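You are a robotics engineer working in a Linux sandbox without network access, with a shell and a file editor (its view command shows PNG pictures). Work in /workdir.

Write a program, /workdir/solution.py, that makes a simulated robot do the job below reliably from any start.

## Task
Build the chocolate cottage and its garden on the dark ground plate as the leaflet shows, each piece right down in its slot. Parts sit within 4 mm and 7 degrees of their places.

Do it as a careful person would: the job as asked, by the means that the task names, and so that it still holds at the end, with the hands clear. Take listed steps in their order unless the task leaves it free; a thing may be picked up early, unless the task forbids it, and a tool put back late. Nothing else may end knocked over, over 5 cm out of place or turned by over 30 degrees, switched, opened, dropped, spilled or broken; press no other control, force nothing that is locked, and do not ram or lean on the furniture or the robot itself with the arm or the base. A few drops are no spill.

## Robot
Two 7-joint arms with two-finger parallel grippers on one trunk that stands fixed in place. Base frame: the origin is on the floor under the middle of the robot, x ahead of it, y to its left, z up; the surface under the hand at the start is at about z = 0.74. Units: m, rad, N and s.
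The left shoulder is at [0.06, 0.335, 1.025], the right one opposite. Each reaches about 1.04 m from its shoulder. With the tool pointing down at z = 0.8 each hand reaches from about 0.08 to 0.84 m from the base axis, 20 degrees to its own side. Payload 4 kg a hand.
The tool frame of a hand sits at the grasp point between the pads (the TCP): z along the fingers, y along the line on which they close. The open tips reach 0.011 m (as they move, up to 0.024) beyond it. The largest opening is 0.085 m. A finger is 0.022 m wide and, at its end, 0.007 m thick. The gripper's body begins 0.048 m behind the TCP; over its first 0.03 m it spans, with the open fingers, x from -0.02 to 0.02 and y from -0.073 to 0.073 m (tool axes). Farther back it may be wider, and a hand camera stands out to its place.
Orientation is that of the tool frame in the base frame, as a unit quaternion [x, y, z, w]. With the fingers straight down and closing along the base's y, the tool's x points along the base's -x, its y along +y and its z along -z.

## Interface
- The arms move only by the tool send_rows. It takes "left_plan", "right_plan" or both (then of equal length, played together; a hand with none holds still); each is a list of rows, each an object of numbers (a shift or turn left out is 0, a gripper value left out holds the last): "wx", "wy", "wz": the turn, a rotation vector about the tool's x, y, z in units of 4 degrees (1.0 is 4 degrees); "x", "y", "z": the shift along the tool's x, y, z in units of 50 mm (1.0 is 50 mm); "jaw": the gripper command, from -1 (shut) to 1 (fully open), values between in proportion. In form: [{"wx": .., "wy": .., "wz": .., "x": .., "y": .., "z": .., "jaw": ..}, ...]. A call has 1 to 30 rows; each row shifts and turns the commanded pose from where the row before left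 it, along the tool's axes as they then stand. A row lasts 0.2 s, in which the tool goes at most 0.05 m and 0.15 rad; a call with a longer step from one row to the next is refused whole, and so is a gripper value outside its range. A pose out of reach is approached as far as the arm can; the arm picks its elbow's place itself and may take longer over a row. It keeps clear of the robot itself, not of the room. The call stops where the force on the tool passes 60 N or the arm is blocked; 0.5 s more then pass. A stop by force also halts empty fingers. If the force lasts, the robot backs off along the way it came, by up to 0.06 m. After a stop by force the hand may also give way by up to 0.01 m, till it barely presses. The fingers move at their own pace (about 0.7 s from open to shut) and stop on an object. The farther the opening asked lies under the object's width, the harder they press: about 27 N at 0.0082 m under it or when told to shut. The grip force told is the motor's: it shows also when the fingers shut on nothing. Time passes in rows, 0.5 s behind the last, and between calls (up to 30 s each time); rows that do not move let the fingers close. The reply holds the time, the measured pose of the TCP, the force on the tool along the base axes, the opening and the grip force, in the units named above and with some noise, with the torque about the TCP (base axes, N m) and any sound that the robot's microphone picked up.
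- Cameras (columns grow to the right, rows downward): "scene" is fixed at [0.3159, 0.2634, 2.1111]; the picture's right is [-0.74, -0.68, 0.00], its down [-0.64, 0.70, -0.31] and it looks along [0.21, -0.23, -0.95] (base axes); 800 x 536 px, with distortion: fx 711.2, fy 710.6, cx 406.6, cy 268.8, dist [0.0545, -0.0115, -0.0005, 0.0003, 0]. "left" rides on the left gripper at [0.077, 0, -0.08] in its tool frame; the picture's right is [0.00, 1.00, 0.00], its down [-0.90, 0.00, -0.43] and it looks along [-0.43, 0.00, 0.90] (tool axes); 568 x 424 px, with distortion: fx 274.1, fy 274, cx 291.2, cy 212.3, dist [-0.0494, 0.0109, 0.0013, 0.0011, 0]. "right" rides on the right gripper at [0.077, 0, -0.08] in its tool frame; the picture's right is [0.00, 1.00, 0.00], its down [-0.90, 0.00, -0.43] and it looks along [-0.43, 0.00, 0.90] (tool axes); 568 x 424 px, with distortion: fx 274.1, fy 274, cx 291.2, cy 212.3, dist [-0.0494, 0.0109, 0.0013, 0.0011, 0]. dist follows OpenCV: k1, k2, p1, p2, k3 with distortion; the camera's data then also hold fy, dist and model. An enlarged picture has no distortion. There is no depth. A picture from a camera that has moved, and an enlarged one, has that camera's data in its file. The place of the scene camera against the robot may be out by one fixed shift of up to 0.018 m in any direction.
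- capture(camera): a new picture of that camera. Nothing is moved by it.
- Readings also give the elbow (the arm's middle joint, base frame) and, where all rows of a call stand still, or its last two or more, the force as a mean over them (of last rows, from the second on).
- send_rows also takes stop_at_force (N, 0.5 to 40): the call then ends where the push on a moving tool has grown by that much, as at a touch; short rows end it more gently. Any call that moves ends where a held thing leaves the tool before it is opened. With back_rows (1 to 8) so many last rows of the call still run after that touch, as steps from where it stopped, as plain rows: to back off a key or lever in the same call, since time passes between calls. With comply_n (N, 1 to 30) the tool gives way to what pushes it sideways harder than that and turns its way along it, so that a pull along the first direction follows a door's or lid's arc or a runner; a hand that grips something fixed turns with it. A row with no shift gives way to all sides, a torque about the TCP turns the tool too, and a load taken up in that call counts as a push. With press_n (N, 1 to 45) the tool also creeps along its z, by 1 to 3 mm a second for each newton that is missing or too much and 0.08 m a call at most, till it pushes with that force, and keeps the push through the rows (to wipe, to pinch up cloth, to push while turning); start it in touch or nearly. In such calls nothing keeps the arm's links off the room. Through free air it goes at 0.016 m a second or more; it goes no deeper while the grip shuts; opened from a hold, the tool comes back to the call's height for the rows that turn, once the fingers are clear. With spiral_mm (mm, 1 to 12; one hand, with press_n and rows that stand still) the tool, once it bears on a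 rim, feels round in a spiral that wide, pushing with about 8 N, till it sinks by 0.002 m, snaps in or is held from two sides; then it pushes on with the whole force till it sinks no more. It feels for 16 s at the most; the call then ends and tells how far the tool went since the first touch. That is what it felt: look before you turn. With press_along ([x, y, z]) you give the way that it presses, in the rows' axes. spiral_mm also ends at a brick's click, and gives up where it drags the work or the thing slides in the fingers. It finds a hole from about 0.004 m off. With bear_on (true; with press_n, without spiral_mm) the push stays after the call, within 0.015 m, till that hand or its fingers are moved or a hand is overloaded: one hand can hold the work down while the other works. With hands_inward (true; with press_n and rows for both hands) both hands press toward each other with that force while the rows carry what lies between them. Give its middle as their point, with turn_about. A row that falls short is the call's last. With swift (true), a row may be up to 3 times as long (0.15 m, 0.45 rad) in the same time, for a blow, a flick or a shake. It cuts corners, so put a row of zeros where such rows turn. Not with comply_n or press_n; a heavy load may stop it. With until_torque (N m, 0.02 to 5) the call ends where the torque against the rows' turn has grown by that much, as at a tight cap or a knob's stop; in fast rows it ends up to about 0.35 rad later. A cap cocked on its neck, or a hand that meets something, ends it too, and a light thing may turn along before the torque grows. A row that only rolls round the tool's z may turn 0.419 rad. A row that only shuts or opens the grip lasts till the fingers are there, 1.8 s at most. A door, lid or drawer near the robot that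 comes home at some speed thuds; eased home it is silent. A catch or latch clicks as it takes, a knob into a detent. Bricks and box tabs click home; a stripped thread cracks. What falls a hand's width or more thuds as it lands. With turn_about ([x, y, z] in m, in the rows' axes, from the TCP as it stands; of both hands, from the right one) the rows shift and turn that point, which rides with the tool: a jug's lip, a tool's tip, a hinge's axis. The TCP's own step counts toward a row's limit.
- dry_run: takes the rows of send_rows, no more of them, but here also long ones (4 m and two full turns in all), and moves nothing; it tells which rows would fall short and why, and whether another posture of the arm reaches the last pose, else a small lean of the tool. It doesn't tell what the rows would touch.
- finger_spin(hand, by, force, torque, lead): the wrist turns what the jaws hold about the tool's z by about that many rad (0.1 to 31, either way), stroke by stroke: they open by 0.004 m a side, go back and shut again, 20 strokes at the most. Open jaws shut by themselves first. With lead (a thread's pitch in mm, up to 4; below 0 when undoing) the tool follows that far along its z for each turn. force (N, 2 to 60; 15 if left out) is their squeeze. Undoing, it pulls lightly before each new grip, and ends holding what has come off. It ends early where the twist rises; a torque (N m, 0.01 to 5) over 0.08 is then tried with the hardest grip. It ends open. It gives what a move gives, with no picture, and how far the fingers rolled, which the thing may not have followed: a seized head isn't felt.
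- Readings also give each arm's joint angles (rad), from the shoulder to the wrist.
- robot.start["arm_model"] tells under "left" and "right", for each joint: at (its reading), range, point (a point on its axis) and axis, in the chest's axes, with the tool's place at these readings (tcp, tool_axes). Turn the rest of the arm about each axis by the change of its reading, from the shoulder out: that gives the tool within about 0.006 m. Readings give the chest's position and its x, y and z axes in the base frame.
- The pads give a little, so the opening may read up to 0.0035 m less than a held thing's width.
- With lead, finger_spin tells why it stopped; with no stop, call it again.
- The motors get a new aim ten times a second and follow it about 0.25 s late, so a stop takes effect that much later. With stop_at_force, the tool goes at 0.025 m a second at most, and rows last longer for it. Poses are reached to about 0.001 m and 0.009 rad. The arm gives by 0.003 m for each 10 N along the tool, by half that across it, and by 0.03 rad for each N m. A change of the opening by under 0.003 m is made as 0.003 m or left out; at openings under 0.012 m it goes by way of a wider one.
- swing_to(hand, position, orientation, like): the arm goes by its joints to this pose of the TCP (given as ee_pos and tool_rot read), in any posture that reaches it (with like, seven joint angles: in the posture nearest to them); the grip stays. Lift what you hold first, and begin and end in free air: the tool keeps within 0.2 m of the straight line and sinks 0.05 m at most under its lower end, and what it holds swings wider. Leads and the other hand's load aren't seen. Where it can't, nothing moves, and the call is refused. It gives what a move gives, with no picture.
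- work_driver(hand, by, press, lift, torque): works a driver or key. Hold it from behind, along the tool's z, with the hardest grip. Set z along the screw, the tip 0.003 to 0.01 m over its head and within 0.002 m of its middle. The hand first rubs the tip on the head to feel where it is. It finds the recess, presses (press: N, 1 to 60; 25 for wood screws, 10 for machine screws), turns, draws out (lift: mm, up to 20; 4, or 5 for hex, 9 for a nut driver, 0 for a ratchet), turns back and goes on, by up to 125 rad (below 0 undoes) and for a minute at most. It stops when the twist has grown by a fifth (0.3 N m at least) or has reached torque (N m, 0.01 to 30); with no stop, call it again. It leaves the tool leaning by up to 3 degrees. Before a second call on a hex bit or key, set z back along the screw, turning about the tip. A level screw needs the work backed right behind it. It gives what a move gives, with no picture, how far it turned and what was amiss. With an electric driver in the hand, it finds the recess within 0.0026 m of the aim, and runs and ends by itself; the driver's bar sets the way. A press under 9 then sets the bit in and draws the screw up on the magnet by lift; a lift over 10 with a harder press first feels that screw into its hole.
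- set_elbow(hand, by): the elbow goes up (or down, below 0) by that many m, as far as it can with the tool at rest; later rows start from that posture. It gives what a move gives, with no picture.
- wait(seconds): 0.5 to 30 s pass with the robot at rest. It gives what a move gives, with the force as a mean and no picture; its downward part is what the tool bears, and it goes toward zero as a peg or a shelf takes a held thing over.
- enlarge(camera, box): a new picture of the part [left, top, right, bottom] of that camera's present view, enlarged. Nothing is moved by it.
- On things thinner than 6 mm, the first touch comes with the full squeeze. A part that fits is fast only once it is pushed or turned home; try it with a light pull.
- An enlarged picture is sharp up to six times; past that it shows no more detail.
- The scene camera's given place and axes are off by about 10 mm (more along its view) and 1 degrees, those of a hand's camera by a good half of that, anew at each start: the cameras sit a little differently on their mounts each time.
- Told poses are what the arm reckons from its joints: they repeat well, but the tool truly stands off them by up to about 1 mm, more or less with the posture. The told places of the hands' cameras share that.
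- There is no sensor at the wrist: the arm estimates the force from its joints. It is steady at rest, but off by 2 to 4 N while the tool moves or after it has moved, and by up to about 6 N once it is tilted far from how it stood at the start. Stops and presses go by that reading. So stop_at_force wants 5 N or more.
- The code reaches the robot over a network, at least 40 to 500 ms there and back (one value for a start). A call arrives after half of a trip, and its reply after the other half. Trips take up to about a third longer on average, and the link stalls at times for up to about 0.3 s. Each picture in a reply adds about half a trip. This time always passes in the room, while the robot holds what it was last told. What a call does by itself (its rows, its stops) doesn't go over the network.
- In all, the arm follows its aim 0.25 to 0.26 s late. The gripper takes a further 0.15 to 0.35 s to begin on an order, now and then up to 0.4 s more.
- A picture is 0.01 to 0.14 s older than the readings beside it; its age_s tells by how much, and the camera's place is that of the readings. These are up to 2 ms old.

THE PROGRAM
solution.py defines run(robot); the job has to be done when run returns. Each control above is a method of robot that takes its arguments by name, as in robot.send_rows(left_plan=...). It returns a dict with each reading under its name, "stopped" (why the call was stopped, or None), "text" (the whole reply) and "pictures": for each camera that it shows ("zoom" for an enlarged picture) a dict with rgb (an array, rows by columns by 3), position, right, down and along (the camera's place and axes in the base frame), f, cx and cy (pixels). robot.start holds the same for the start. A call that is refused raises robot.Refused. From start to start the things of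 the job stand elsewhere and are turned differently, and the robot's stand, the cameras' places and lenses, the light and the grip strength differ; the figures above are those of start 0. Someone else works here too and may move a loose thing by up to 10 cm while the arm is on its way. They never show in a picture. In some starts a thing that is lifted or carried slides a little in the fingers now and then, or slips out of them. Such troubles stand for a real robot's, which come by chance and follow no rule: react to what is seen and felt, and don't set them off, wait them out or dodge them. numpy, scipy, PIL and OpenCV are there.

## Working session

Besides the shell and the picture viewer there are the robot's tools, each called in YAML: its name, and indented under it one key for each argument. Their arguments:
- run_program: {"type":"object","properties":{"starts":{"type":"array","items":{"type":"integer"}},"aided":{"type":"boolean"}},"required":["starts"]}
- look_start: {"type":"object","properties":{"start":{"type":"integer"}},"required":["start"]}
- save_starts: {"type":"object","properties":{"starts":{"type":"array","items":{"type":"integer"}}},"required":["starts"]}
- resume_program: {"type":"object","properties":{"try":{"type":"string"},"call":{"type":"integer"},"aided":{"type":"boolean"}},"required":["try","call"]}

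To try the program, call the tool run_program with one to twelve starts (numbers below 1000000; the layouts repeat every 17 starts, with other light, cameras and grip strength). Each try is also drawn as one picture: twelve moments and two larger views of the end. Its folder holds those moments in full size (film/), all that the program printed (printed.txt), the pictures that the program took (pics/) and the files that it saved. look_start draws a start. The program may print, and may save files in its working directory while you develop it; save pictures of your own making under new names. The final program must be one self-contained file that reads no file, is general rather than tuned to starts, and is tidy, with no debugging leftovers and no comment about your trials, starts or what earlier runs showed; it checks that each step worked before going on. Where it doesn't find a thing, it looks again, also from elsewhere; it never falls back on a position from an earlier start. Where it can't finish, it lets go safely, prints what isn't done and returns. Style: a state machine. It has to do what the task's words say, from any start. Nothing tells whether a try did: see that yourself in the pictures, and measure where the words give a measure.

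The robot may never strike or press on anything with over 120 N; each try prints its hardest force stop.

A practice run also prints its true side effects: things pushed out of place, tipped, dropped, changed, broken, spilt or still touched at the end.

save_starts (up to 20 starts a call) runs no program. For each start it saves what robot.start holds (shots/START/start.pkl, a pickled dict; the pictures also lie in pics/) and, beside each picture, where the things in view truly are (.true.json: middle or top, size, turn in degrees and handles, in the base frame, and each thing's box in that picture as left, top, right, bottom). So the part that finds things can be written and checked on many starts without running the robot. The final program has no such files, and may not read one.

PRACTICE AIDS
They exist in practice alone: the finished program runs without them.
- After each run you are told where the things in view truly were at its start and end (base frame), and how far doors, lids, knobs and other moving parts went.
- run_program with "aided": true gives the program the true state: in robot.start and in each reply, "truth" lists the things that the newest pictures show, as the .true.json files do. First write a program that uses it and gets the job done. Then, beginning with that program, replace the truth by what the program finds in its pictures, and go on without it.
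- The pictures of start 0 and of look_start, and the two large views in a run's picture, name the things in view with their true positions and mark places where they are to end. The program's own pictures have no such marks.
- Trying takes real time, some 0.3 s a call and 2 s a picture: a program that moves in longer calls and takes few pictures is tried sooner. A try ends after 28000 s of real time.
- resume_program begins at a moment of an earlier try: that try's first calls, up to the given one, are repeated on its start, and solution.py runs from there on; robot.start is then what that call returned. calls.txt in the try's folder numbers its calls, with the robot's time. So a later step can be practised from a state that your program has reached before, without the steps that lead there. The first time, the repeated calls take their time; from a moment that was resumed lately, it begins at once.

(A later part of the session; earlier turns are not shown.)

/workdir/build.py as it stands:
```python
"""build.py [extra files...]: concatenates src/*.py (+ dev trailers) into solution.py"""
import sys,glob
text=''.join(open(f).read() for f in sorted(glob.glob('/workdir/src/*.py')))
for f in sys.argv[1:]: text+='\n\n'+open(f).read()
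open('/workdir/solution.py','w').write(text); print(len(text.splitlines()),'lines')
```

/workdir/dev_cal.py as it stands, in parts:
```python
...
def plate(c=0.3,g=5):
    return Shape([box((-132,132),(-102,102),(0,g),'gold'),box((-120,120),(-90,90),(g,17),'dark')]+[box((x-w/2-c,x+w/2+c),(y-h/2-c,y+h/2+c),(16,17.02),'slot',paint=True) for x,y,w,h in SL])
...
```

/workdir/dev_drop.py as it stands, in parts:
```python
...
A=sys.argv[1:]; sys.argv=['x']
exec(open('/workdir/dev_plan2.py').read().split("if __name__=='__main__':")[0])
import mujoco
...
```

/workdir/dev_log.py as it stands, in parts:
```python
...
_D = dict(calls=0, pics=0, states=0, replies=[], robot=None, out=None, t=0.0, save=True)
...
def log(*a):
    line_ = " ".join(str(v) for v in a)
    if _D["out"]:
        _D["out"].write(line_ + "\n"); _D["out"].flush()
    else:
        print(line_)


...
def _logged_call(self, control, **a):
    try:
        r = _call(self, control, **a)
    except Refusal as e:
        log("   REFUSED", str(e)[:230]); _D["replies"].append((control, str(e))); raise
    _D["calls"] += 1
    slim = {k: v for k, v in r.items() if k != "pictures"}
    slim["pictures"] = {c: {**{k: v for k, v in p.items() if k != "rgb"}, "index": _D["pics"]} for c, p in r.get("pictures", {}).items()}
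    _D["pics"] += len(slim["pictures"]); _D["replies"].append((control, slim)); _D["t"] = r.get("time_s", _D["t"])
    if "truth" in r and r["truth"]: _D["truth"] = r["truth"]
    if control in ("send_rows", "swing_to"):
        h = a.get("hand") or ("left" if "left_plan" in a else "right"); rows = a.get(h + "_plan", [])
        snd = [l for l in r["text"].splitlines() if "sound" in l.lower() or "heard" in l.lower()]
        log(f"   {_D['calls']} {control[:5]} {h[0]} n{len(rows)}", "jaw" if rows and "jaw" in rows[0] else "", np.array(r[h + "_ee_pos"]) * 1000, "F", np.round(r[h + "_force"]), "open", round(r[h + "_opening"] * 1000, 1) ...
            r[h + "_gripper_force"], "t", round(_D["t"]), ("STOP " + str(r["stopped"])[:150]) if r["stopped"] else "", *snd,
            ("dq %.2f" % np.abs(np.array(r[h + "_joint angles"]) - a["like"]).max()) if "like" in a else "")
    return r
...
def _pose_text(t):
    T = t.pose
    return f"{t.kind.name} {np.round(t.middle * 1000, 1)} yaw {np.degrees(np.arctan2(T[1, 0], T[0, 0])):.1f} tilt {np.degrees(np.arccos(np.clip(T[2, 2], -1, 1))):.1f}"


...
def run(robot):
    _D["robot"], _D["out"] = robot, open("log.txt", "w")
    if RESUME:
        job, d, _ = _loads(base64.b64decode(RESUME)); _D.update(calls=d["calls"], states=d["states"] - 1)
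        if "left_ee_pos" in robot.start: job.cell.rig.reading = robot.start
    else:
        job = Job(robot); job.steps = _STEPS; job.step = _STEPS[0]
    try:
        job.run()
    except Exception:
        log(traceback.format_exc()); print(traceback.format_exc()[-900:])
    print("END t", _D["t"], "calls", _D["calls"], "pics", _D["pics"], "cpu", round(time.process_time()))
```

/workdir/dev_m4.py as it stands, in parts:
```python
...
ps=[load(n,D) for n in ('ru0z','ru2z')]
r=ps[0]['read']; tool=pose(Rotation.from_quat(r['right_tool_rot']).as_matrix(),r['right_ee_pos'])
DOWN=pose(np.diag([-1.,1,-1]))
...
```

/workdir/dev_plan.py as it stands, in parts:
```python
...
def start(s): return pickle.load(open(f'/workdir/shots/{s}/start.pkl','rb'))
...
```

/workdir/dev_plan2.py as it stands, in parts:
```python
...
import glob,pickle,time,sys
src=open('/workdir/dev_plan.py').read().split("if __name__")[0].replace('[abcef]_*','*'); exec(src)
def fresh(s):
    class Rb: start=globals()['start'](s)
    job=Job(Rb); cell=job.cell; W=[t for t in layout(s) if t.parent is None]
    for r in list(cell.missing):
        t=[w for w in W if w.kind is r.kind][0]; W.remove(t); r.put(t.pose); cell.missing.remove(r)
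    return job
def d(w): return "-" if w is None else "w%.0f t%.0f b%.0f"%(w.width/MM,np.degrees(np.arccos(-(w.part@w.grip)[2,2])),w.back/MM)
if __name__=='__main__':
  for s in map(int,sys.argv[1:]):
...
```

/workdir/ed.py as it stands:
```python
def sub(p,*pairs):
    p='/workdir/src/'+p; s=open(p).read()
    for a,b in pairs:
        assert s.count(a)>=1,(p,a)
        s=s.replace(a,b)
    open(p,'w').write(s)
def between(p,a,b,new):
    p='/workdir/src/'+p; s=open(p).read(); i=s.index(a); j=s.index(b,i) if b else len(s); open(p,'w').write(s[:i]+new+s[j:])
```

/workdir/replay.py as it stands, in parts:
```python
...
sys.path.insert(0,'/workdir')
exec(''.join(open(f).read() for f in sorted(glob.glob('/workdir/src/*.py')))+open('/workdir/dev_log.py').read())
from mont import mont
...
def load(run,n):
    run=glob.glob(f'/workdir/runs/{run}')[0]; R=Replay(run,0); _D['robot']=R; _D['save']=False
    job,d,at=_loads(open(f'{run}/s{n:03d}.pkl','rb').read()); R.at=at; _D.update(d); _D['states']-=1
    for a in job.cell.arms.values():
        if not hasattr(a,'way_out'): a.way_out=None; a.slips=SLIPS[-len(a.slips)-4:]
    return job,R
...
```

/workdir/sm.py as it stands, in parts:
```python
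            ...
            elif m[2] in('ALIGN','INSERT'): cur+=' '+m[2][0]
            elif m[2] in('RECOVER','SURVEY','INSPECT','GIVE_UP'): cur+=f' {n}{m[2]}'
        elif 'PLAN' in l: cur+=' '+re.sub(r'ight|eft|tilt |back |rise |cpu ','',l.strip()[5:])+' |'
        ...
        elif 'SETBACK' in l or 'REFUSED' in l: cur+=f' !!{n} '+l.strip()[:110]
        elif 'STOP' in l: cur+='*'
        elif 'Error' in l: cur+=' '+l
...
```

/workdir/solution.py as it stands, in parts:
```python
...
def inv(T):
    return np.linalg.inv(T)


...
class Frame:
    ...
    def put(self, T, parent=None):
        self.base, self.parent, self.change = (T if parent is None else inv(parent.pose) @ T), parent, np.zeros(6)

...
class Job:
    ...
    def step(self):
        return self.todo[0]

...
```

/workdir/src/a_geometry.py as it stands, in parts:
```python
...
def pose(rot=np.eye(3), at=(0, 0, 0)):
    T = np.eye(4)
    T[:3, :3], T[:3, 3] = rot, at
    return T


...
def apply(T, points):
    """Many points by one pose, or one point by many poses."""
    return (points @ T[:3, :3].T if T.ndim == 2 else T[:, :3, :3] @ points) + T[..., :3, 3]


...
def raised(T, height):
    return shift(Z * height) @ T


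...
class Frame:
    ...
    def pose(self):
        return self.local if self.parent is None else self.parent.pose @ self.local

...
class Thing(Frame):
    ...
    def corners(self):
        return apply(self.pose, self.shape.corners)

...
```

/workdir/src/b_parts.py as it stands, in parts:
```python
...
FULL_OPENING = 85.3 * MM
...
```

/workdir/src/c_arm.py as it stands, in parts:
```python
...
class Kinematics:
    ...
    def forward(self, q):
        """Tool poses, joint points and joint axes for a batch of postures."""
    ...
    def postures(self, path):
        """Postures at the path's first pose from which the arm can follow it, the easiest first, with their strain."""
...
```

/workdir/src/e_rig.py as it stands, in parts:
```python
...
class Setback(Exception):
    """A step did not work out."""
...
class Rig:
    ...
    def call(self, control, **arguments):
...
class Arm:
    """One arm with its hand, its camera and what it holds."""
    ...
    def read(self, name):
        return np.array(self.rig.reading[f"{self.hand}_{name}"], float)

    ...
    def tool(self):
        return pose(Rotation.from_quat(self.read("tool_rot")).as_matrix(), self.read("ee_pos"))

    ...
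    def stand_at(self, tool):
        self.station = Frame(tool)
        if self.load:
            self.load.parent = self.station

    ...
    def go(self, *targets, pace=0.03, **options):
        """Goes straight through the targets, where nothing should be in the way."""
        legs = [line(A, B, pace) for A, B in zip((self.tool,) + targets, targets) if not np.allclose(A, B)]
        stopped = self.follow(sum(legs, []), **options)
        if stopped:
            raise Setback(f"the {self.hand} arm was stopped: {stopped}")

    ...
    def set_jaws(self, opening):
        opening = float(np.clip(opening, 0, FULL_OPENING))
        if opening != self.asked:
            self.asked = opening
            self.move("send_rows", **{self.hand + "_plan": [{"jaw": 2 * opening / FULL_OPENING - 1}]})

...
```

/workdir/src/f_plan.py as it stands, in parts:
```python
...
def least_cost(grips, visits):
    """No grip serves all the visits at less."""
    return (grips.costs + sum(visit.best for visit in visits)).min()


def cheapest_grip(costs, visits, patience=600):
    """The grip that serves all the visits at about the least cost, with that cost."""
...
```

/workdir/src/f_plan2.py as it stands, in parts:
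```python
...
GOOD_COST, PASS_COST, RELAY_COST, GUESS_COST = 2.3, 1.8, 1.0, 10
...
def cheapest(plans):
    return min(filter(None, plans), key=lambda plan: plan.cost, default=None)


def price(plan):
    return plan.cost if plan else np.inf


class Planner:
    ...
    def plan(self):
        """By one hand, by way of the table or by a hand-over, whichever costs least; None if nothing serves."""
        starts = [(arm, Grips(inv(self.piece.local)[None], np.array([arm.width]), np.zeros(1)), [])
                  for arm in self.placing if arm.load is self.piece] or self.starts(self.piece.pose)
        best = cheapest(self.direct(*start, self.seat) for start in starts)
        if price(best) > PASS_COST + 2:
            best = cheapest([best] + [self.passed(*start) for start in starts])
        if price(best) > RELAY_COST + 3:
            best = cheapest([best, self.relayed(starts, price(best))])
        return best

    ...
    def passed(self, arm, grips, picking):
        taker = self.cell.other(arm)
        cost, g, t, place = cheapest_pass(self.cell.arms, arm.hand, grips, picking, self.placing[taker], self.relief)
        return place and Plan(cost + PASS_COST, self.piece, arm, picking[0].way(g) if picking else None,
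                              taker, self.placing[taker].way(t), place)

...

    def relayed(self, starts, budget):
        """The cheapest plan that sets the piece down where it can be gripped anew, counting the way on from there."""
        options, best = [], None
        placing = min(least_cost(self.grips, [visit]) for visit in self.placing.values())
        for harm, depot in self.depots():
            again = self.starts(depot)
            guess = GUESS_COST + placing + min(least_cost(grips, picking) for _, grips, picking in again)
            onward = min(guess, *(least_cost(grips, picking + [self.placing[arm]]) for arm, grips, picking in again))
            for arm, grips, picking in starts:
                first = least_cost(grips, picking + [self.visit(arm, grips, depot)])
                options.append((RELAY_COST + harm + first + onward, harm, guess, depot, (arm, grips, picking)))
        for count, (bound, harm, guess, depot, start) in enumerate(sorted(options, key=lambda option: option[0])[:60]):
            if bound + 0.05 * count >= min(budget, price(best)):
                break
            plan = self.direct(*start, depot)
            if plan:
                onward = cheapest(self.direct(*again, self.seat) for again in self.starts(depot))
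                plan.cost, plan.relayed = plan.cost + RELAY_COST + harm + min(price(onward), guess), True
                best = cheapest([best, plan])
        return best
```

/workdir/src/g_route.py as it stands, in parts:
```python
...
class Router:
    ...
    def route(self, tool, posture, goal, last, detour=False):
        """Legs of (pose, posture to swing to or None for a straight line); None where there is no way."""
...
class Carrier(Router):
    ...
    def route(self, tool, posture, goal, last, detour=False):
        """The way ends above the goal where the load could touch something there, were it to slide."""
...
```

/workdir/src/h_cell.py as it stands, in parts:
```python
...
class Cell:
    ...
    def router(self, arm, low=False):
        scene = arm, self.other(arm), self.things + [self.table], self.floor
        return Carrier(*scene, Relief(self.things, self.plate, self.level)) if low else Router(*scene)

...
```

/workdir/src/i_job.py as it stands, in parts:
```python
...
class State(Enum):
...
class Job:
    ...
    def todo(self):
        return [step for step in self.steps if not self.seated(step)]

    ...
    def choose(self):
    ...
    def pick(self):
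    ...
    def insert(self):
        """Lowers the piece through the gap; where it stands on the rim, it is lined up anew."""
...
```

```bash
cd /workdir; export OMP_NUM_THREADS=1; cat > /tmp/e4.py <<'EOF'
import sys; sys.path.insert(0,'/workdir')
from ed import *
sub('f_plan2.py',('''        if price(best) > PASS_COST + 2:
            best = cheapest([best] + [self.passed(*start) for start in starts])
        if price(best) > RELAY_COST + 3:
''','''        picking = min(cheapest_grip(grips.costs, visits)[0] for _, grips, visits in starts)
        placing = min(cheapest_grip(self.grips.costs, [visit])[0] for visit in self.placing.values())
        if price(best) > picking + placing + PASS_COST + 0.7:
            best = cheapest([best] + [self.passed(*start) for start in starts])
        if price(best) > picking + placing + RELAY_COST + 1.5:
'''),('self.relayed(starts, price(best))','self.relayed(starts, placing, price(best))'),
('def relayed(self, starts, budget):','def relayed(self, starts, placing, budget):'),
('''        placing = min(least_cost(self.grips, [visit]) for visit in self.placing.values())
''',''))
EOF
python3 /tmp/e4.py; cat > dev_route.py <<'EOF'
"""dev_route.py layouts...: plans every step offline and routes its carries"""
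import sys; B=sys.argv[1:]; sys.argv=['x']
exec(open('/workdir/dev_plan2.py').read().split("if __name__=='__main__':")[0])
def pose_arm(arm,q,opening=FULL_OPENING):
    T=arm.model.forward(q)[0][0]; r=arm.rig.reading=dict(arm.rig.reading); h=arm.hand
    r[h+'_ee_pos']=T[:3,3]; r[h+'_tool_rot']=Rotation.from_matrix(T[:3,:3]).as_quat(); r[h+'_joint angles']=q; r[h+'_opening']=opening; arm.stand_at(T)
def carry(cell,arm,piece,grip,width,q,goal,last):
    for a in cell.arms.values(): a.load=None; pose_arm(a,a.model.resting)
    pose_arm(arm,q,width); piece.put(arm.tool@inv(grip),arm.station); arm.load,arm.width=piece,width
    t=time.process_time(); r=cell.router(arm,True); legs=r.route(arm.tool,q,goal,last); t=time.process_time()-t
    if legs is None: txt='FAIL'+('' if cell.router(arm).route(arm.tool,q,goal,last) else 'BOTH')
    else:
        M=np.array([apply(T,r.middle) for T,_ in legs]); low=[apply(T@piece.local,piece.shape.corners)[:,2].min()-0.74 for T,_ in legs]
        txt=''.join('s' if p is not None else 'l' for _,p in legs)+' x%.0f z%.0f-%.0f up%.0f'%(M[:,0].min()*1000,min(low)*1000,max(low)*1000,(legs[-1][0][2,3]-goal[2,3])*1000)
    arm.load=None; return txt+(' (%.0fs)'%t if t>3 else '')
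for s in map(int,B):
    job=fresh(s); cell=job.cell; out=[]
    while job.todo:
        st=job.todo[0]; t=time.process_time()
        for a in cell.arms.values(): pose_arm(a,a.model.resting)
        job.choose(); p=job.plan; piece=p.piece; t=time.process_time()-t; goal=raised(p.place.part@p.place.grip,p.place.rise)
        txt=f"{st.name[:12]} {p.cost:.1f}{p.picker.hand[0]}"+(f'({t:.0f}s)' if t>10 else '')+' '
        if p.meeting:
            m=p.meeting; g=m.grips[p.picker.hand]
            txt+='PASS '+carry(cell,p.picker,piece,g,p.pick.width,p.pick.posture,m.part@g,m.postures[p.picker.hand][-1])+' / '+carry(cell,p.placer,piece,p.place.grip,p.place.width,m.postures[p.placer.hand][-1],goal,p.place.posture)
        else: txt+='RELAY '*p.relayed+carry(cell,p.picker,piece,p.pick.grip,p.pick.width,p.pick.posture,goal,p.place.posture)
        out.append(txt)
        if p.relayed: piece.put(p.place.part); cell.strays.add(piece)
        else: piece.put(cell.plate.pose@st.seat,cell.plate)
    print(s,' | '.join(out),flush=True)
EOF
(timeout 560 python3 dev_route.py 1 3 > /tmp/p1.txt 2>&1 &); timeout 560 python3 dev_route.py 0 6; sleep 15; cat /tmp/p1.txt
```

```text
0 back gable 4.8l(12s) PASS ssssl x661 z73-124 up0 / ssl x727 z47-52 up3 | front gable 1.8l lssss x698 z50-150 up-0 | right wall 2.1l lsssssl x561 z99-135 up8 | left wall 1.3l lssss x610 z88-148 up5 | chimney 2.0l ssss x722 z49-125 up1 | door 2.2l sss x614 z44-139 up-0 | right roof 1.4r lssl x725 z124-159 up12 | left roof 6.7r RELAY sssssl x570 z70-148 up0 | left roof 3.6l sss x664 z93-141 up2 | chimney top 2.0l sssss x739 z39-149 up-0 | wafer roll 3.2r ssssl x730 z82-155 up0 | toadstool st 1.9r(14s) ssss x653 z39-147 up0 | lower tree h 1.9r sssl x693 z135-154 up0 | toadstool ha 4.3l ssss x658 z42-147 up-0 | upper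 tree h 2.5r ssssl x676 z41-160 up0 | middle fence 1.3r sss x593 z49-129 up-0 | left fence 0.8r ssss x614 z70-129 up0 | right fence 0.7r ss x628 z93-139 up-0
6 back gable 3.9l(22s) PASS lsss x661 z79-146 up0 / ss x707 z69-69 up21 | front gable 1.5l lssss x658 z65-150 up-0 | right wall 1.5l lsssssl x561 z105-140 up8 | left wall 1.2l ssss x635 z128-148 up4 | chimney 1.9l ssssl x703 z48-129 up0 | door 1.9l sss x627 z63-139 up-0 | right roof 1.5r ss x702 z151-151 up12 | left roof 8.1r RELAY lsssssl x680 z73-174 up3 | left roof 3.8l ssss x686 z50-139 up0 | chimney top 1.7l ssss x708 z40-149 up-0 | wafer roll 3.6r ssssl x704 z128-166 up0 | toadstool st 2.1r(14s) ssss x633 z39-147 up0 | lower tree h 1.4r ssssl x660 z67-157 up0 | toadstool ha 4.5l ssss x629 z50-147 up-0 | upper tree h 2.5r ssssl x680 z46-161 up0 | middle fence 1.2r sssl x611 z99-142 up0 | left fence 0.7r ssssl x614 z40-145 up0 | right fence 1.0r ssss x605 z49-139 up-0
1 back gable 0.9l lssss x650 z52-150 up4 | front gable 1.4l lssss x653 z56-159 up-0 | right wall 3.2l lsssssl x600 z92-158 up21 | left wall 1.5l lssss x550 z102-147 up11 | chimney 1.2l sssl x675 z93-132 up0 | door 2.9l sss x624 z63-139 up-0 | right roof 1.8r sssl x732 z130-159 up10 | left roof 7.0r(16s) RELAY ssss x570 z51-100 up0 | left roof 4.1l sss x619 z156-166 up27 | chimney top 1.7l ssss x740 z45-149 up-0 | wafer roll 3.1r sssssl x727 z39-166 up0 | toadstool st 1.8r(17s) ssss x637 z40-147 up-0 | lower tree h 4.1r PASS sssssl x631 z52-118 up0 / ss x677 z99-135 up-0 | toadstool ha 4.7r ssssl x721 z83-148 up0 | upper tree h 2.2r sssssl x671 z66-151 up0 | middle fence 1.4r sss x621 z68-129 up-0 | left fence 0.8r ssss x599 z70-129 up-0 | right fence 1.2r sss x638 z41-139 up-0
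3 back gable 2.3l lssss x637 z52-150 up4 | front gable 1.1l lssss x687 z51-152 up-0 | right wall 2.6l lsssssl x537 z113-161 up17 | left wall 1.4l lssss x587 z106-148 up13 | chimney 2.3r(11s) ssss x677 z55-125 up1 | door 2.7r sss x597 z61-139 up-0 | right roof 1.5r sssl x730 z135-162 up10 | left roof 5.9r(16s) RELAY lssssl x570 z80-128 up0 | left roof 3.6l lsss x570 z101-139 up-0 | chimney top 2.0l sss x750 z84-149 up-0 | wafer roll 3.4r sssssl x705 z55-164 up0 | toadstool st 2.0r(14s) ssss x609 z38-147 up-0 | lower tree h 2.5l sss x645 z102-135 up-0 | toadstool ha 4.9l ssss x642 z45-147 up-0 | upper tree h 2.6r ssssl x653 z68-151 up0 | middle fence 1.2r sss x621 z68-129 up0 | left fence 0.9r sss x615 z46-129 up-0 | right fence 0.9r sssss x626 z48-139 up0
```

```bash
cd /workdir; cat > dev_inject.py <<'EOF'
# ---- development trailer: lets pieces fall on purpose, to practise the recovery
INJECT = dict(share=0.4, steps=None, done=set(), due=None, rng=None)
_grip, _move = Arm.grip, Arm.move
def _inj_grip(self, piece, way):
    INJECT["due"] = None
    _grip(self, piece, way)
    rng = INJECT["rng"] = INJECT["rng"] or np.random.default_rng(int(abs(self.rig.robot.start["pictures"]["left"]["f"]) * 1e4) if "left" in self.rig.robot.start.get("pictures", {}) else 1)
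    name = _D["job"].step.name
    if name not in INJECT["done"] and (name in INJECT["steps"] if INJECT["steps"] else rng.random() < INJECT["share"]):
        INJECT["due"] = int(rng.integers(1, 6))
    INJECT["done"].add(name)
def _inj_move(self, control, **a):
    r = _move(self, control, **a)
    rows = a.get(self.hand + "_plan", [{}])
    if self.load and INJECT["due"] and "jaw" not in rows[0] and _D["job"].state in (State.PICK, State.CARRY, State.HAND_OVER, State.SET_DOWN):
        INJECT["due"] -= 1
        if not INJECT["due"]:
            log("  INJECT", _pose_text(self.load))
            way = INJECT["rng"].normal(0, 0.12, 3) * (1, 1, 0) * (self.load.corners[:, 2].min() > 0.8) + Z * 0.1
            x, y, z = map(float, self.tool[:3, :3].T @ way)
            self.rig.call("send_rows", **{self.hand + "_plan": [dict(x=x, y=y, z=z, jaw=min(1, 2 * (self.width + 0.008) / FULL_OPENING - 1))] * 4})
            self.rig.call("wait", seconds=1)
            self.asked = -1; held, self.load = self.load, None
            self.set_jaws(FULL_OPENING); self.go(raised(self.tool, 0.05)); self.load = held; self.stand_at(self.tool)
            raise Setback(f"the {held.kind.name} was let fall")
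    return r
Arm.grip, Arm.move = _inj_grip, _inj_move
EOF
python3 - <<'EOF'
s=open('/workdir/dev_log.py').read()
s=s.replace("    try:\n        job.run()","    _D['job'] = job\n    try:\n        job.run()")
open('/workdir/dev_log.py','w').write(s)
s=open('/workdir/sm.py').read()
s=s.replace("'INSPECT','GIVE_UP')","'INSPECT','GIVE_UP','SET_DOWN')").replace("elif 'STOP' in l","elif 'INJECT' in l: cur+=' INJ'\n        elif 'STOP' in l")
open('/workdir/sm.py','w').write(s)
EOF
cat > /tmp/stop.py <<'EOF'
STOP_AT = lambda job: job.tries > 12 or len(job.todo) < 14
INJECT["steps"] = ["front gable", "right wall"]
EOF
python3 build.py dev_log.py dev_inject.py /tmp/stop.py
```

```text
2655 lines
```

run_program:
  starts: [10,11,12,13]
  aided: true

```text
start 10: the program ran to its end; ended at 924 s after 392 calls; force stops 0; side effects: none; picture: runs/017_start10/film.png
truly, at the start (base frame, m): chocolate ground plate middle [0.669, -0.074, 0.748], turned -93.0 degrees; chocolate gable middle [0.71, 0.306, 0.792], turned -83.0 degrees; chocolate gable middle [0.661, 0.3, 0.792], turned -83.0 degrees; chocolate side wall middle [0.611, 0.294, 0.775], turned -83.0 degrees; chocolate side wall middle [0.561, 0.288, 0.775], turned -83.0 degrees; pink chocolate door middle [0.576, 0.169, 0.77], turned -83.0 degrees; chocolate chimney middle [0.71, 0.185, 0.799], turned -83.0 degrees; toadstool stalk middle [0.64, 0.177, 0.76], turned -83.0 degrees; lower tree half middle [0.668, -0.318, 0.787], turned -97.0 degrees; upper tree half middle [0.658, -0.407, 0.794], turned -97.0 degrees; chocolate fence middle [0.619, -0.312, 0.762], turned -97.0 degrees; chocolate fence middle [0.608, -0.401, 0.762], turned -97.0 degrees; chocolate fence middle [0.569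, -0.306, 0.762], turned -97.0 degrees; chocolate roof middle [0.78, -0.282, 0.749], turned -83.0 degrees; chocolate roof middle [0.79, -0.372, 0.749], turned -84.0 degrees; wafer roll middle [0.897, -0.463, 0.745], turned -60.0 degrees
truly, at the end (base frame, m): chocolate ground plate middle [0.669, -0.074, 0.748], turned -93.0 degrees; chocolate gable middle [0.645, -0.078, 0.796], turned -93.0 degrees; chocolate gable middle [0.739, -0.083, 0.796], turned -93.0 degrees; chocolate side wall middle [0.692, -0.046, 0.779], turned -3.0 degrees; chocolate side wall middle [0.689, -0.114, 0.779], turned 177.0 degrees; pink chocolate door middle [0.576, 0.169, 0.77], turned -83.0 degrees; chocolate chimney middle [0.71, 0.185, 0.799], turned -83.0 degrees; toadstool stalk middle [0.625, 0.178, 0.759], turned -121.0 degrees; lower tree half middle [0.668, -0.318, 0.787], turned -97.0 degrees; upper tree half middle [0.658, -0.407, 0.794], turned -97.0 degrees; chocolate fence middle [0.619, -0.312, 0.762], turned -97.0 degrees; chocolate fence middle [0.608, -0.401, 0.762], turned -97.0 degrees; chocolate fence middle [0.569, -0.306, 0.762], turned -97.0 degrees; chocolate roof middle [0.78, -0.282, 0.749], turned -83.0 degrees; chocolate roof middle [0.79, -0.372, 0.749], turned -84.0 degrees; wafer roll middle [0.897, -0.463, 0.745], turned -60.0 degrees
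The back gable is in its place.
Setback in PICK: the gable was let fall
The front gable is in its place.
Setback in CARRY: the side wall was let fall
Setback in HAND_OVER: the hands find no way to meet
Setback in HAND_OVER: the hands find no way to meet
Setback in HAND_OVER: the hands find no way to meet
The right wall is in its place.
Setback in ALIGN: the left wall does not come in line
Setback in CHOOSE: no grip takes the left wall to its place
END t 923.4 calls 392 pics 124 cpu 137

start 11: the program ran to its end; ended at 676 s after 341 calls; force stops 0; side effects: none; picture: runs/017_start11/film.png
truly, at the start (base frame, m): chocolate ground plate middle [0.663, -0.052, 0.748], turned -101.0 degrees; chocolate gable middle [0.747, 0.33, 0.792], turned -86.0 degrees; chocolate gable middle [0.698, 0.327, 0.792], turned -86.0 degrees; chocolate side wall middle [0.648, 0.324, 0.775], turned -86.0 degrees; chocolate side wall middle [0.598, 0.32, 0.775], turned -86.0 degrees; pink chocolate door middle [0.606, 0.201, 0.77], turned -86.0 degrees; chocolate chimney middle [0.74, 0.209, 0.799], turned -86.0 degrees; toadstool stalk middle [0.671, 0.205, 0.76], turned -86.0 degrees; lower tree half middle [0.638, -0.295, 0.787], turned -89.0 degrees; upper tree half middle [0.64, -0.385, 0.794], turned -89.0 degrees; chocolate fence middle [0.588, -0.297, 0.762], turned -89.0 degrees; chocolate fence middle [0.59, -0.386, 0.762], turned -89.0 degrees; chocolate fence middle [0.538, -0.298, 0.762], turned -89.0 degrees; chocolate roof middle [0.801, -0.275, 0.749], turned -68.0 degrees; chocolate roof middle [0.792, -0.393, 0.749], turned -95.0 degrees; wafer roll middle [0.739, -0.481, 0.745], turned -122.0 degrees
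truly, at the end (base frame, m): chocolate ground plate middle [0.663, -0.052, 0.748], turned -101.0 degrees; chocolate gable middle [0.638, -0.052, 0.796], turned 79.0 degrees; chocolate gable middle [0.729, -0.07, 0.796], turned -101.0 degrees; chocolate side wall middle [0.69, -0.028, 0.779], turned -11.0 degrees; chocolate side wall middle [0.677, -0.095, 0.779], turned -10.0 degrees; pink chocolate door middle [0.606, 0.201, 0.77], turned -86.0 degrees; chocolate chimney middle [0.741, 0.209, 0.799], turned -86.0 degrees; toadstool stalk middle [0.678, 0.206, 0.759], turned -43.0 degrees; lower tree half middle [0.638, -0.295, 0.787], turned -89.0 degrees; upper tree half middle [0.64, -0.385, 0.794], turned -89.0 degrees; chocolate fence middle [0.588, -0.297, 0.762], turned -89.0 degrees; chocolate fence middle [0.59, -0.386, 0.762], turned -89.0 degrees; chocolate fence middle [0.538, -0.298, 0.762], turned -89.0 degrees; chocolate roof middle [0.801, -0.275, 0.749], turned -68.0 degrees; chocolate roof middle [0.792, -0.393, 0.749], turned -95.0 degrees; wafer roll middle [0.739, -0.481, 0.745], turned -122.0 degrees
The back gable is in its place.
Setback in PICK: the gable was let fall
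The front gable is in its place.
Setback in CARRY: the side wall was let fall
The right wall is in its place.
END t 675.8 calls 341 pics 119 cpu 77

start 12: the program ran to its end; ended at 758 s after 342 calls; force stops 0; side effects: none; picture: runs/017_start12/film.png
truly, at the start (base frame, m): chocolate ground plate middle [0.669, -0.032, 0.748], turned -95.0 degrees; chocolate gable middle [0.764, 0.335, 0.792], turned -96.0 degrees; chocolate gable middle [0.714, 0.34, 0.792], turned -96.0 degrees; chocolate side wall middle [0.665, 0.346, 0.775], turned -96.0 degrees; chocolate side wall middle [0.615, 0.352, 0.775], turned -96.0 degrees; pink chocolate door middle [0.601, 0.232, 0.77], turned -96.0 degrees; chocolate chimney middle [0.736, 0.217, 0.799], turned -96.0 degrees; toadstool stalk middle [0.666, 0.225, 0.76], turned -96.0 degrees; lower tree half middle [0.66, -0.302, 0.787], turned -83.0 degrees; upper tree half middle [0.671, -0.392, 0.794], turned -83.0 degrees; chocolate fence middle [0.61, -0.309, 0.762], turned -83.0 degrees; chocolate fence middle [0.621, -0.398, 0.762], turned -83.0 degrees; chocolate fence middle [0.561, -0.315, 0.762], turned -83.0 degrees; chocolate roof middle [0.821, -0.244, 0.749], turned -103.0 degrees; chocolate roof middle [0.79, -0.338, 0.749], turned -93.0 degrees; wafer roll middle [0.663, -0.498, 0.745], turned -83.0 degrees
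truly, at the end (base frame, m): chocolate ground plate middle [0.669, -0.032, 0.748], turned -95.0 degrees; chocolate gable middle [0.645, -0.035, 0.796], turned -95.0 degrees; chocolate gable middle [0.737, -0.043, 0.796], turned 85.0 degrees; chocolate side wall middle [0.694, -0.005, 0.779], turned -5.0 degrees; chocolate side wall middle [0.688, -0.073, 0.779], turned -5.0 degrees; pink chocolate door middle [0.601, 0.232, 0.77], turned -96.0 degrees; chocolate chimney middle [0.736, 0.217, 0.799], turned -96.0 degrees; toadstool stalk middle [0.656, 0.235, 0.759], turned -132.0 degrees; lower tree half middle [0.66, -0.302, 0.787], turned -83.0 degrees; upper tree half middle [0.671, -0.392, 0.794], turned -83.0 degrees; chocolate fence middle [0.61, -0.309, 0.762], turned -83.0 degrees; chocolate fence middle [0.621, -0.398, 0.762], turned -83.0 degrees; chocolate fence middle [0.561, -0.315, 0.762], turned -83.0 degrees; chocolate roof middle [0.821, -0.244, 0.749], turned -103.0 degrees; wafer roll middle [0.663, -0.498, 0.745], turned -83.0 degrees; chimney top middle [0.938, 0.267, 0.749], turned -96.0 degrees
The back gable is in its place.
Setback in PICK: the gable was let fall
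Setback in LOCATE: the left arm finds no free way
Setback in LOCATE: the left arm finds no free way
Setback in HAND_OVER: the hands find no way to meet
The front gable is in its place.
Setback in CARRY: the side wall was let fall
The right wall is in its place.
END t 757.8 calls 342 pics 107 cpu 91

start 13: the program ran to its end; ended at 405 s after 141 calls; force stops 0; side effects: none; picture: runs/017_start13/film.png
truly, at the start (base frame, m): chocolate ground plate middle [0.699, -0.062, 0.748], turned -94.0 degrees; chocolate gable middle [0.755, 0.285, 0.792], turned -102.0 degrees; chocolate gable middle [0.706, 0.295, 0.792], turned -102.0 degrees; chocolate side wall middle [0.657, 0.305, 0.775], turned -102.0 degrees; chocolate side wall middle [0.608, 0.315, 0.775], turned -102.0 degrees; pink chocolate door middle [0.584, 0.198, 0.77], turned -102.0 degrees; chocolate chimney middle [0.716, 0.171, 0.799], turned -102.0 degrees; toadstool stalk middle [0.648, 0.185, 0.76], turned -102.0 degrees; lower tree half middle [0.664, -0.316, 0.787], turned -103.0 degrees; upper tree half middle [0.644, -0.404, 0.794], turned -103.0 degrees; chocolate fence middle [0.616, -0.305, 0.762], turned -103.0 degrees; chocolate fence middle [0.595, -0.393, 0.762], turned -103.0 degrees; chocolate fence middle [0.567, -0.294, 0.762], turned -103.0 degrees; chocolate roof middle [0.785, -0.256, 0.749], turned -100.0 degrees; chocolate roof middle [0.861, -0.384, 0.749], turned -94.0 degrees; wafer roll middle [0.651, -0.502, 0.745], turned -81.0 degrees
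truly, at the end (base frame, m): chocolate ground plate middle [0.699, -0.062, 0.748], turned -94.0 degrees; chocolate gable middle [0.861, 0.387, 0.744], turned -103.0 degrees; chocolate gable middle [0.766, -0.072, 0.796], turned -95.0 degrees; chocolate side wall middle [0.657, 0.305, 0.775], turned -102.0 degrees; chocolate side wall middle [0.608, 0.315, 0.775], turned -102.0 degrees; pink chocolate door middle [0.584, 0.198, 0.77], turned -102.0 degrees; chocolate chimney middle [0.716, 0.171, 0.799], turned -102.0 degrees; toadstool stalk middle [0.648, 0.185, 0.76], turned -102.0 degrees; lower tree half middle [0.664, -0.316, 0.787], turned -103.0 degrees; upper tree half middle [0.644, -0.404, 0.794], turned -103.0 degrees; chocolate fence middle [0.616, -0.305, 0.762], turned -103.0 degrees; chocolate fence middle [0.595, -0.393, 0.762], turned -103.0 degrees; chocolate fence middle [0.567, -0.294, 0.762], turned -103.0 degrees; chocolate roof middle [0.785, -0.256, 0.749], turned -100.0 degrees; chocolate roof middle [0.861, -0.384, 0.749], turned -94.0 degrees; wafer roll middle [0.651, -0.502, 0.745], turned -81.0 degrees
The back gable is in its place.
Setback in PICK: the gable was let fall
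Setback in LOCATE: the left arm finds no free way
Setback in LOCATE: the left arm finds no free way
Setback in LOCATE: the left arm finds no free way
Setback in LOCATE: the left arm finds no free way
Setback in LOCATE: the left arm finds no free way
END t 404.9 calls 141 pics 58 cpu 72
```

```bash
cd /workdir; python3 sm.py '017_start*' | cut -c1-330; grep -h -E "INJECT|^    (gable|side wall|toadstool stalk)" runs/017_start1[0-3]/log.txt
```

```text
# 017_start10
 1SURVEY
2 back gable t94: 2.6 l w8 45 0 131 -> l w8 45 0 40  6.2 | 48/0.4 A 11/0.4 I -1/0.5 SEAT[ 0.17 -0.04 -0.34 0.02 -0.05 0.03]
10 front gable t155: 0.9 l w8 30 0 131 -> l w8 30 0 116  0.8 | INJ !!12 SETBACK the gable was let fall 13RECOVER
14 front gable t187: 15SURVEY
16 front gable t226: 0.9 l w8 30 0 124 -> l w8 30 0 116  0.9 | 116/0.5 A 11/0.5 I -0/0.3 SEAT[-0.13 0.03 -0.24 -0.08 0.05 0.03]
24 right wall t291: 1.5 l w8 30 0 83 -> l w8 30 0 116  5.3 | INJ !!27 SETBACK the side wall was let fall 28RECOVER
29 right wall t333: 30SURVEY
31 right wall t408: 32SURVEY
33 right wall t464: 15.9 l w63 5 0 135 -> l w63 15 0 87 RELAY [680. 399.] 31.0 | 36SET_DOWN
37 right wall t543: 6.2 l w63 0 0 87 -> r w8 15 0 116 MEET [753.  68. 901.] 5.9 | !!40 SETBACK the hands find no way to meet 41RECOVER
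42 right wall t585: 3.4 l - -> r w8 15 0 116 MEET [753.  68. 901.] 1.8 | !!43 SETBACK the hands find no way to meet 44RECOVER
45 right wall t589: 3.8 l - -> r w8 15 0 116 MEET [753.  68. 901.] 1.9 | !!46 SETBACK the hands find no way to meet 47RECOVER
48 right wall t595: 3.9 l - -> r w8 15 0 116 MEET [753.  68. 901.] 1.9 | 122/0.6 A 64/0.5 I 11/1.0 A 11/1.3 12/0.8 I -0/0.6 SEAT[ 0.17 0.18 -0.11 0.14 -0.19 0.39]
57 left wall t686: 1.2 l w8 15 0 72 -> l w8 15 0 116  3.2 | 120/2.2 A 64/0.5 I* 49/13.6 A 63/2.4 64/3.0 64/3.7 63/4.6 64/4.8 64/4.8 !!63 SETBACK the left wall does not come in line 64RECOVER
65 left wall t775: !!65 SETBACK no grip takes the left wall to its place 66RECOVER
67 left wall t807: 68SURVEY
69 left wall t858: 1.4 l w8 30 0 135 -> l w8 30 0 116  3.6 | 119/1.3 A 64/0.9 65/0.7 I 12/1.0 A 12/0.5 I -0/0.3
# 017_start11
 1SURVEY
2 back gable t104: 4.0 l w8 30 0 131 -> r w8 60 0 40 MEET [665. -25. 820.] 8.2 | 47/0.8 A 11/0.4 I -1/0.4 SEAT[ 0.09 0.12 -0.25 -0.18 0.01 0.1 ]
11 front gable t179: 2.0 l w76 30 35 131 -> l w76 30 35 116  0.9 | INJ !!13 SETBACK the gable was let fall 14RECOVER
15 front gable t214: 16SURVEY
17 front gable t263: 4.8 l w76 23 0 89 -> r w8 15 0 116 MEET [679.  89. 813.] 2.2 | 117/3.3 A 12/0.5 I -1/0.4 SEAT[-0.03 0.02 -0.23 0.02 0.01 -0.15]
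26 right wall t371: 1.3 l w8 30 0 83 -> l w8 30 0 116  5.9 | INJ !!29 SETBACK the side wall was let fall 30RECOVER
31 right wall t411: 32SURVEY
33 right wall t469: 5.1 l w63 14 0 123 -> r w8 15 0 116 MEET [698. 110. 844.] 6.1 | 119/1.7 A 64/0.4 I* 59/1.8 A 64/0.9 64/0.8 I* 54/7.1 A 64/2.9 65/0.5 I* 59/2.1 A 64/1.7 64/0.6 I* 59/1.6 A 64/1.9 65/0.8 I 10/0.5 A 12/1.2 11/0.2 I -0/0.3 SEAT[-0.16 0.21 -0.26 0.03 -0.02 0.33]
52 left wall t605: 0.9 l w8 15 0 72 -> l w8 15 0 116  2.4 | 120/1.3 A 66/0.3 I 10/1.0 A 12/0.6 I -0/0.3
# 017_start12
 1SURVEY
2 back gable t105: 3.6 l w8 45 0 131 -> l w8 45 0 40  5.5 | 45/1.7 A 12/0.5 I -1/0.7 SEAT[-0.04 0.08 -0.35 -0.01 0.05 0.01]
10 front gable t169: 2.0 l w76 30 35 131 -> l w76 30 35 116  0.8 | INJ !!12 SETBACK the gable was let fall 13RECOVER
14 front gable t201: 15SURVEY
16 front gable t256: 4.3 l w76 36 0 88 -> r w8 30 0 116 MEET [636.  55. 893.] 2.1 | !!17 SETBACK the left arm finds no free way 18RECOVER
19 front gable t264: 5.1 l w76 51 0 88 -> r w8 30 0 116 MEET [645.  58. 856.] 3.3 | !!20 SETBACK the left arm finds no free way 21RECOVER
22 front gable t264: 4.7 l w76 21 0 88 -> r w8 30 0 116 MEET [674.  48. 817.] 4.5 | !!25 SETBACK the hands find no way to meet 26RECOVER
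27 front gable t310: 3.0 l - -> r w8 30 0 116 MEET [674.  48. 817.] 0.6 | 118/0.8 A 11/0.5 I -1/0.4 SEAT[-0.08 0.12 -0.17 -0.06 -0.08 0.09]
34 right wall t368: 1.4 l w8 30 0 83 -> l w8 30 0 116  5.8 | INJ !!37 SETBACK the side wall was let fall 38RECOVER
39 right wall t415: 40SURVEY
41 right wall t474: 42SURVEY
43 right wall t530: 18.2 l w63 11 0 130 -> l w63 15 0 111 RELAY [ 589. -240.] 7.8 | 46SET_DOWN
47 right wall t581: 9.4 l w63 15 0 111 -> r w8 15 0 116 MEET [654. 148. 837.] 8.6 | 126/0.8 A 64/0.6 I 11/0.8 A 12/0.2 I -0/0.6 SEAT[ 0.23 0.19 -0.13 -0.01 0.09 -0.03]
58 left wall t686: 0.9 l w8 15 0 72 -> l w8 15 0 116  2.6 | 120/1.8 A 65/0.7 I 11/0.9 A 12/1.1 12/0.8 I* 0/0.2
# 017_start13
 1SURVEY
2 back gable t128: 3.9 r w8 60 0 131 -> r w8 60 0 40  12.9 | 43/0.4 A 11/0.8 12/0.3 I -1/0.7 SEAT[ 0.01 -0.13 -0.33 0.01 0.01 0.14]
10 front gable t206: 2.2 l w76 30 35 131 -> l w76 30 35 116  1.4 | INJ !!12 SETBACK the gable was let fall 13RECOVER
14 front gable t248: 15SURVEY
16 front gable t388: 1.8 l w8 22 35 70 -> l w8 60 0 116  5.7 | !!17 SETBACK the left arm finds no free way 18RECOVER
19 front gable t405: 1.8 l w8 22 35 70 -> l w8 60 0 116  5.8 | !!20 SETBACK the left arm finds no free way 21RECOVER
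22 front gable t405: 1.8 l w8 22 35 70 -> l w8 60 0 116  5.8 | !!23 SETBACK the left arm finds no free way 24RECOVER
25 front gable t405: 1.9 l w8 22 35 70 -> l w8 60 0 116  5.7 | !!26 SETBACK the left arm finds no free way 27RECOVER
28 front gable t405: 1.9 l w8 22 35 70 -> l w8 60 0 116  5.6 | !!29 SETBACK the left arm finds no free way 30RECOVER
  INJECT gable [710.1 307.4 922.4] yaw 97.2 tilt 0.5
    gable [723.8 307.9 798.6] yaw 100.8 tilt 0.1
  INJECT side wall [664.6 127.  873.6] yaw 129.9 tilt 18.4
    side wall [661.4 100.4 751. ] yaw 89.7 tilt 91.7
    side wall [661.4 100.4 751. ] yaw 89.7 tilt 91.7
    toadstool stalk [624.3 178.2 758.4] yaw -30.6 tilt 89.7
    side wall [698.5  77.4 770.3] yaw -3.1 tilt 0.1
    toadstool stalk [624.3 178.8 758.4] yaw -30.7 tilt 89.7
  INJECT gable [748.2 330.5 923.7] yaw 94.0 tilt 0.1
    gable [823.  341.8 748.8] yaw -99.4 tilt 97.0
  INJECT side wall [678.6 154.  874.3] yaw 130.2 tilt 18.8
    side wall [678.2 231.4 766.6] yaw 126.8 tilt 90.3
  INJECT gable [762.9 335.6 923.2] yaw 83.7 tilt 0.3
    gable [819.1 349.8 750.5] yaw -91.9 tilt 99.3
  INJECT side wall [690.8 179.8 907.8] yaw 129.4 tilt 24.7
    side wall [700.9 135.4 753.2] yaw 112.1 tilt 87.9
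    side wall [700.9 135.4 753.2] yaw 112.1 tilt 87.9
    toadstool stalk [656.1 236.1 759.2] yaw -42.1 tilt 89.6
  INJECT gable [753.7 284.6 920.9] yaw 78.1 tilt 0.3
    gable [310.1 612.5 934.8] yaw 81.2 tilt 73.5
```

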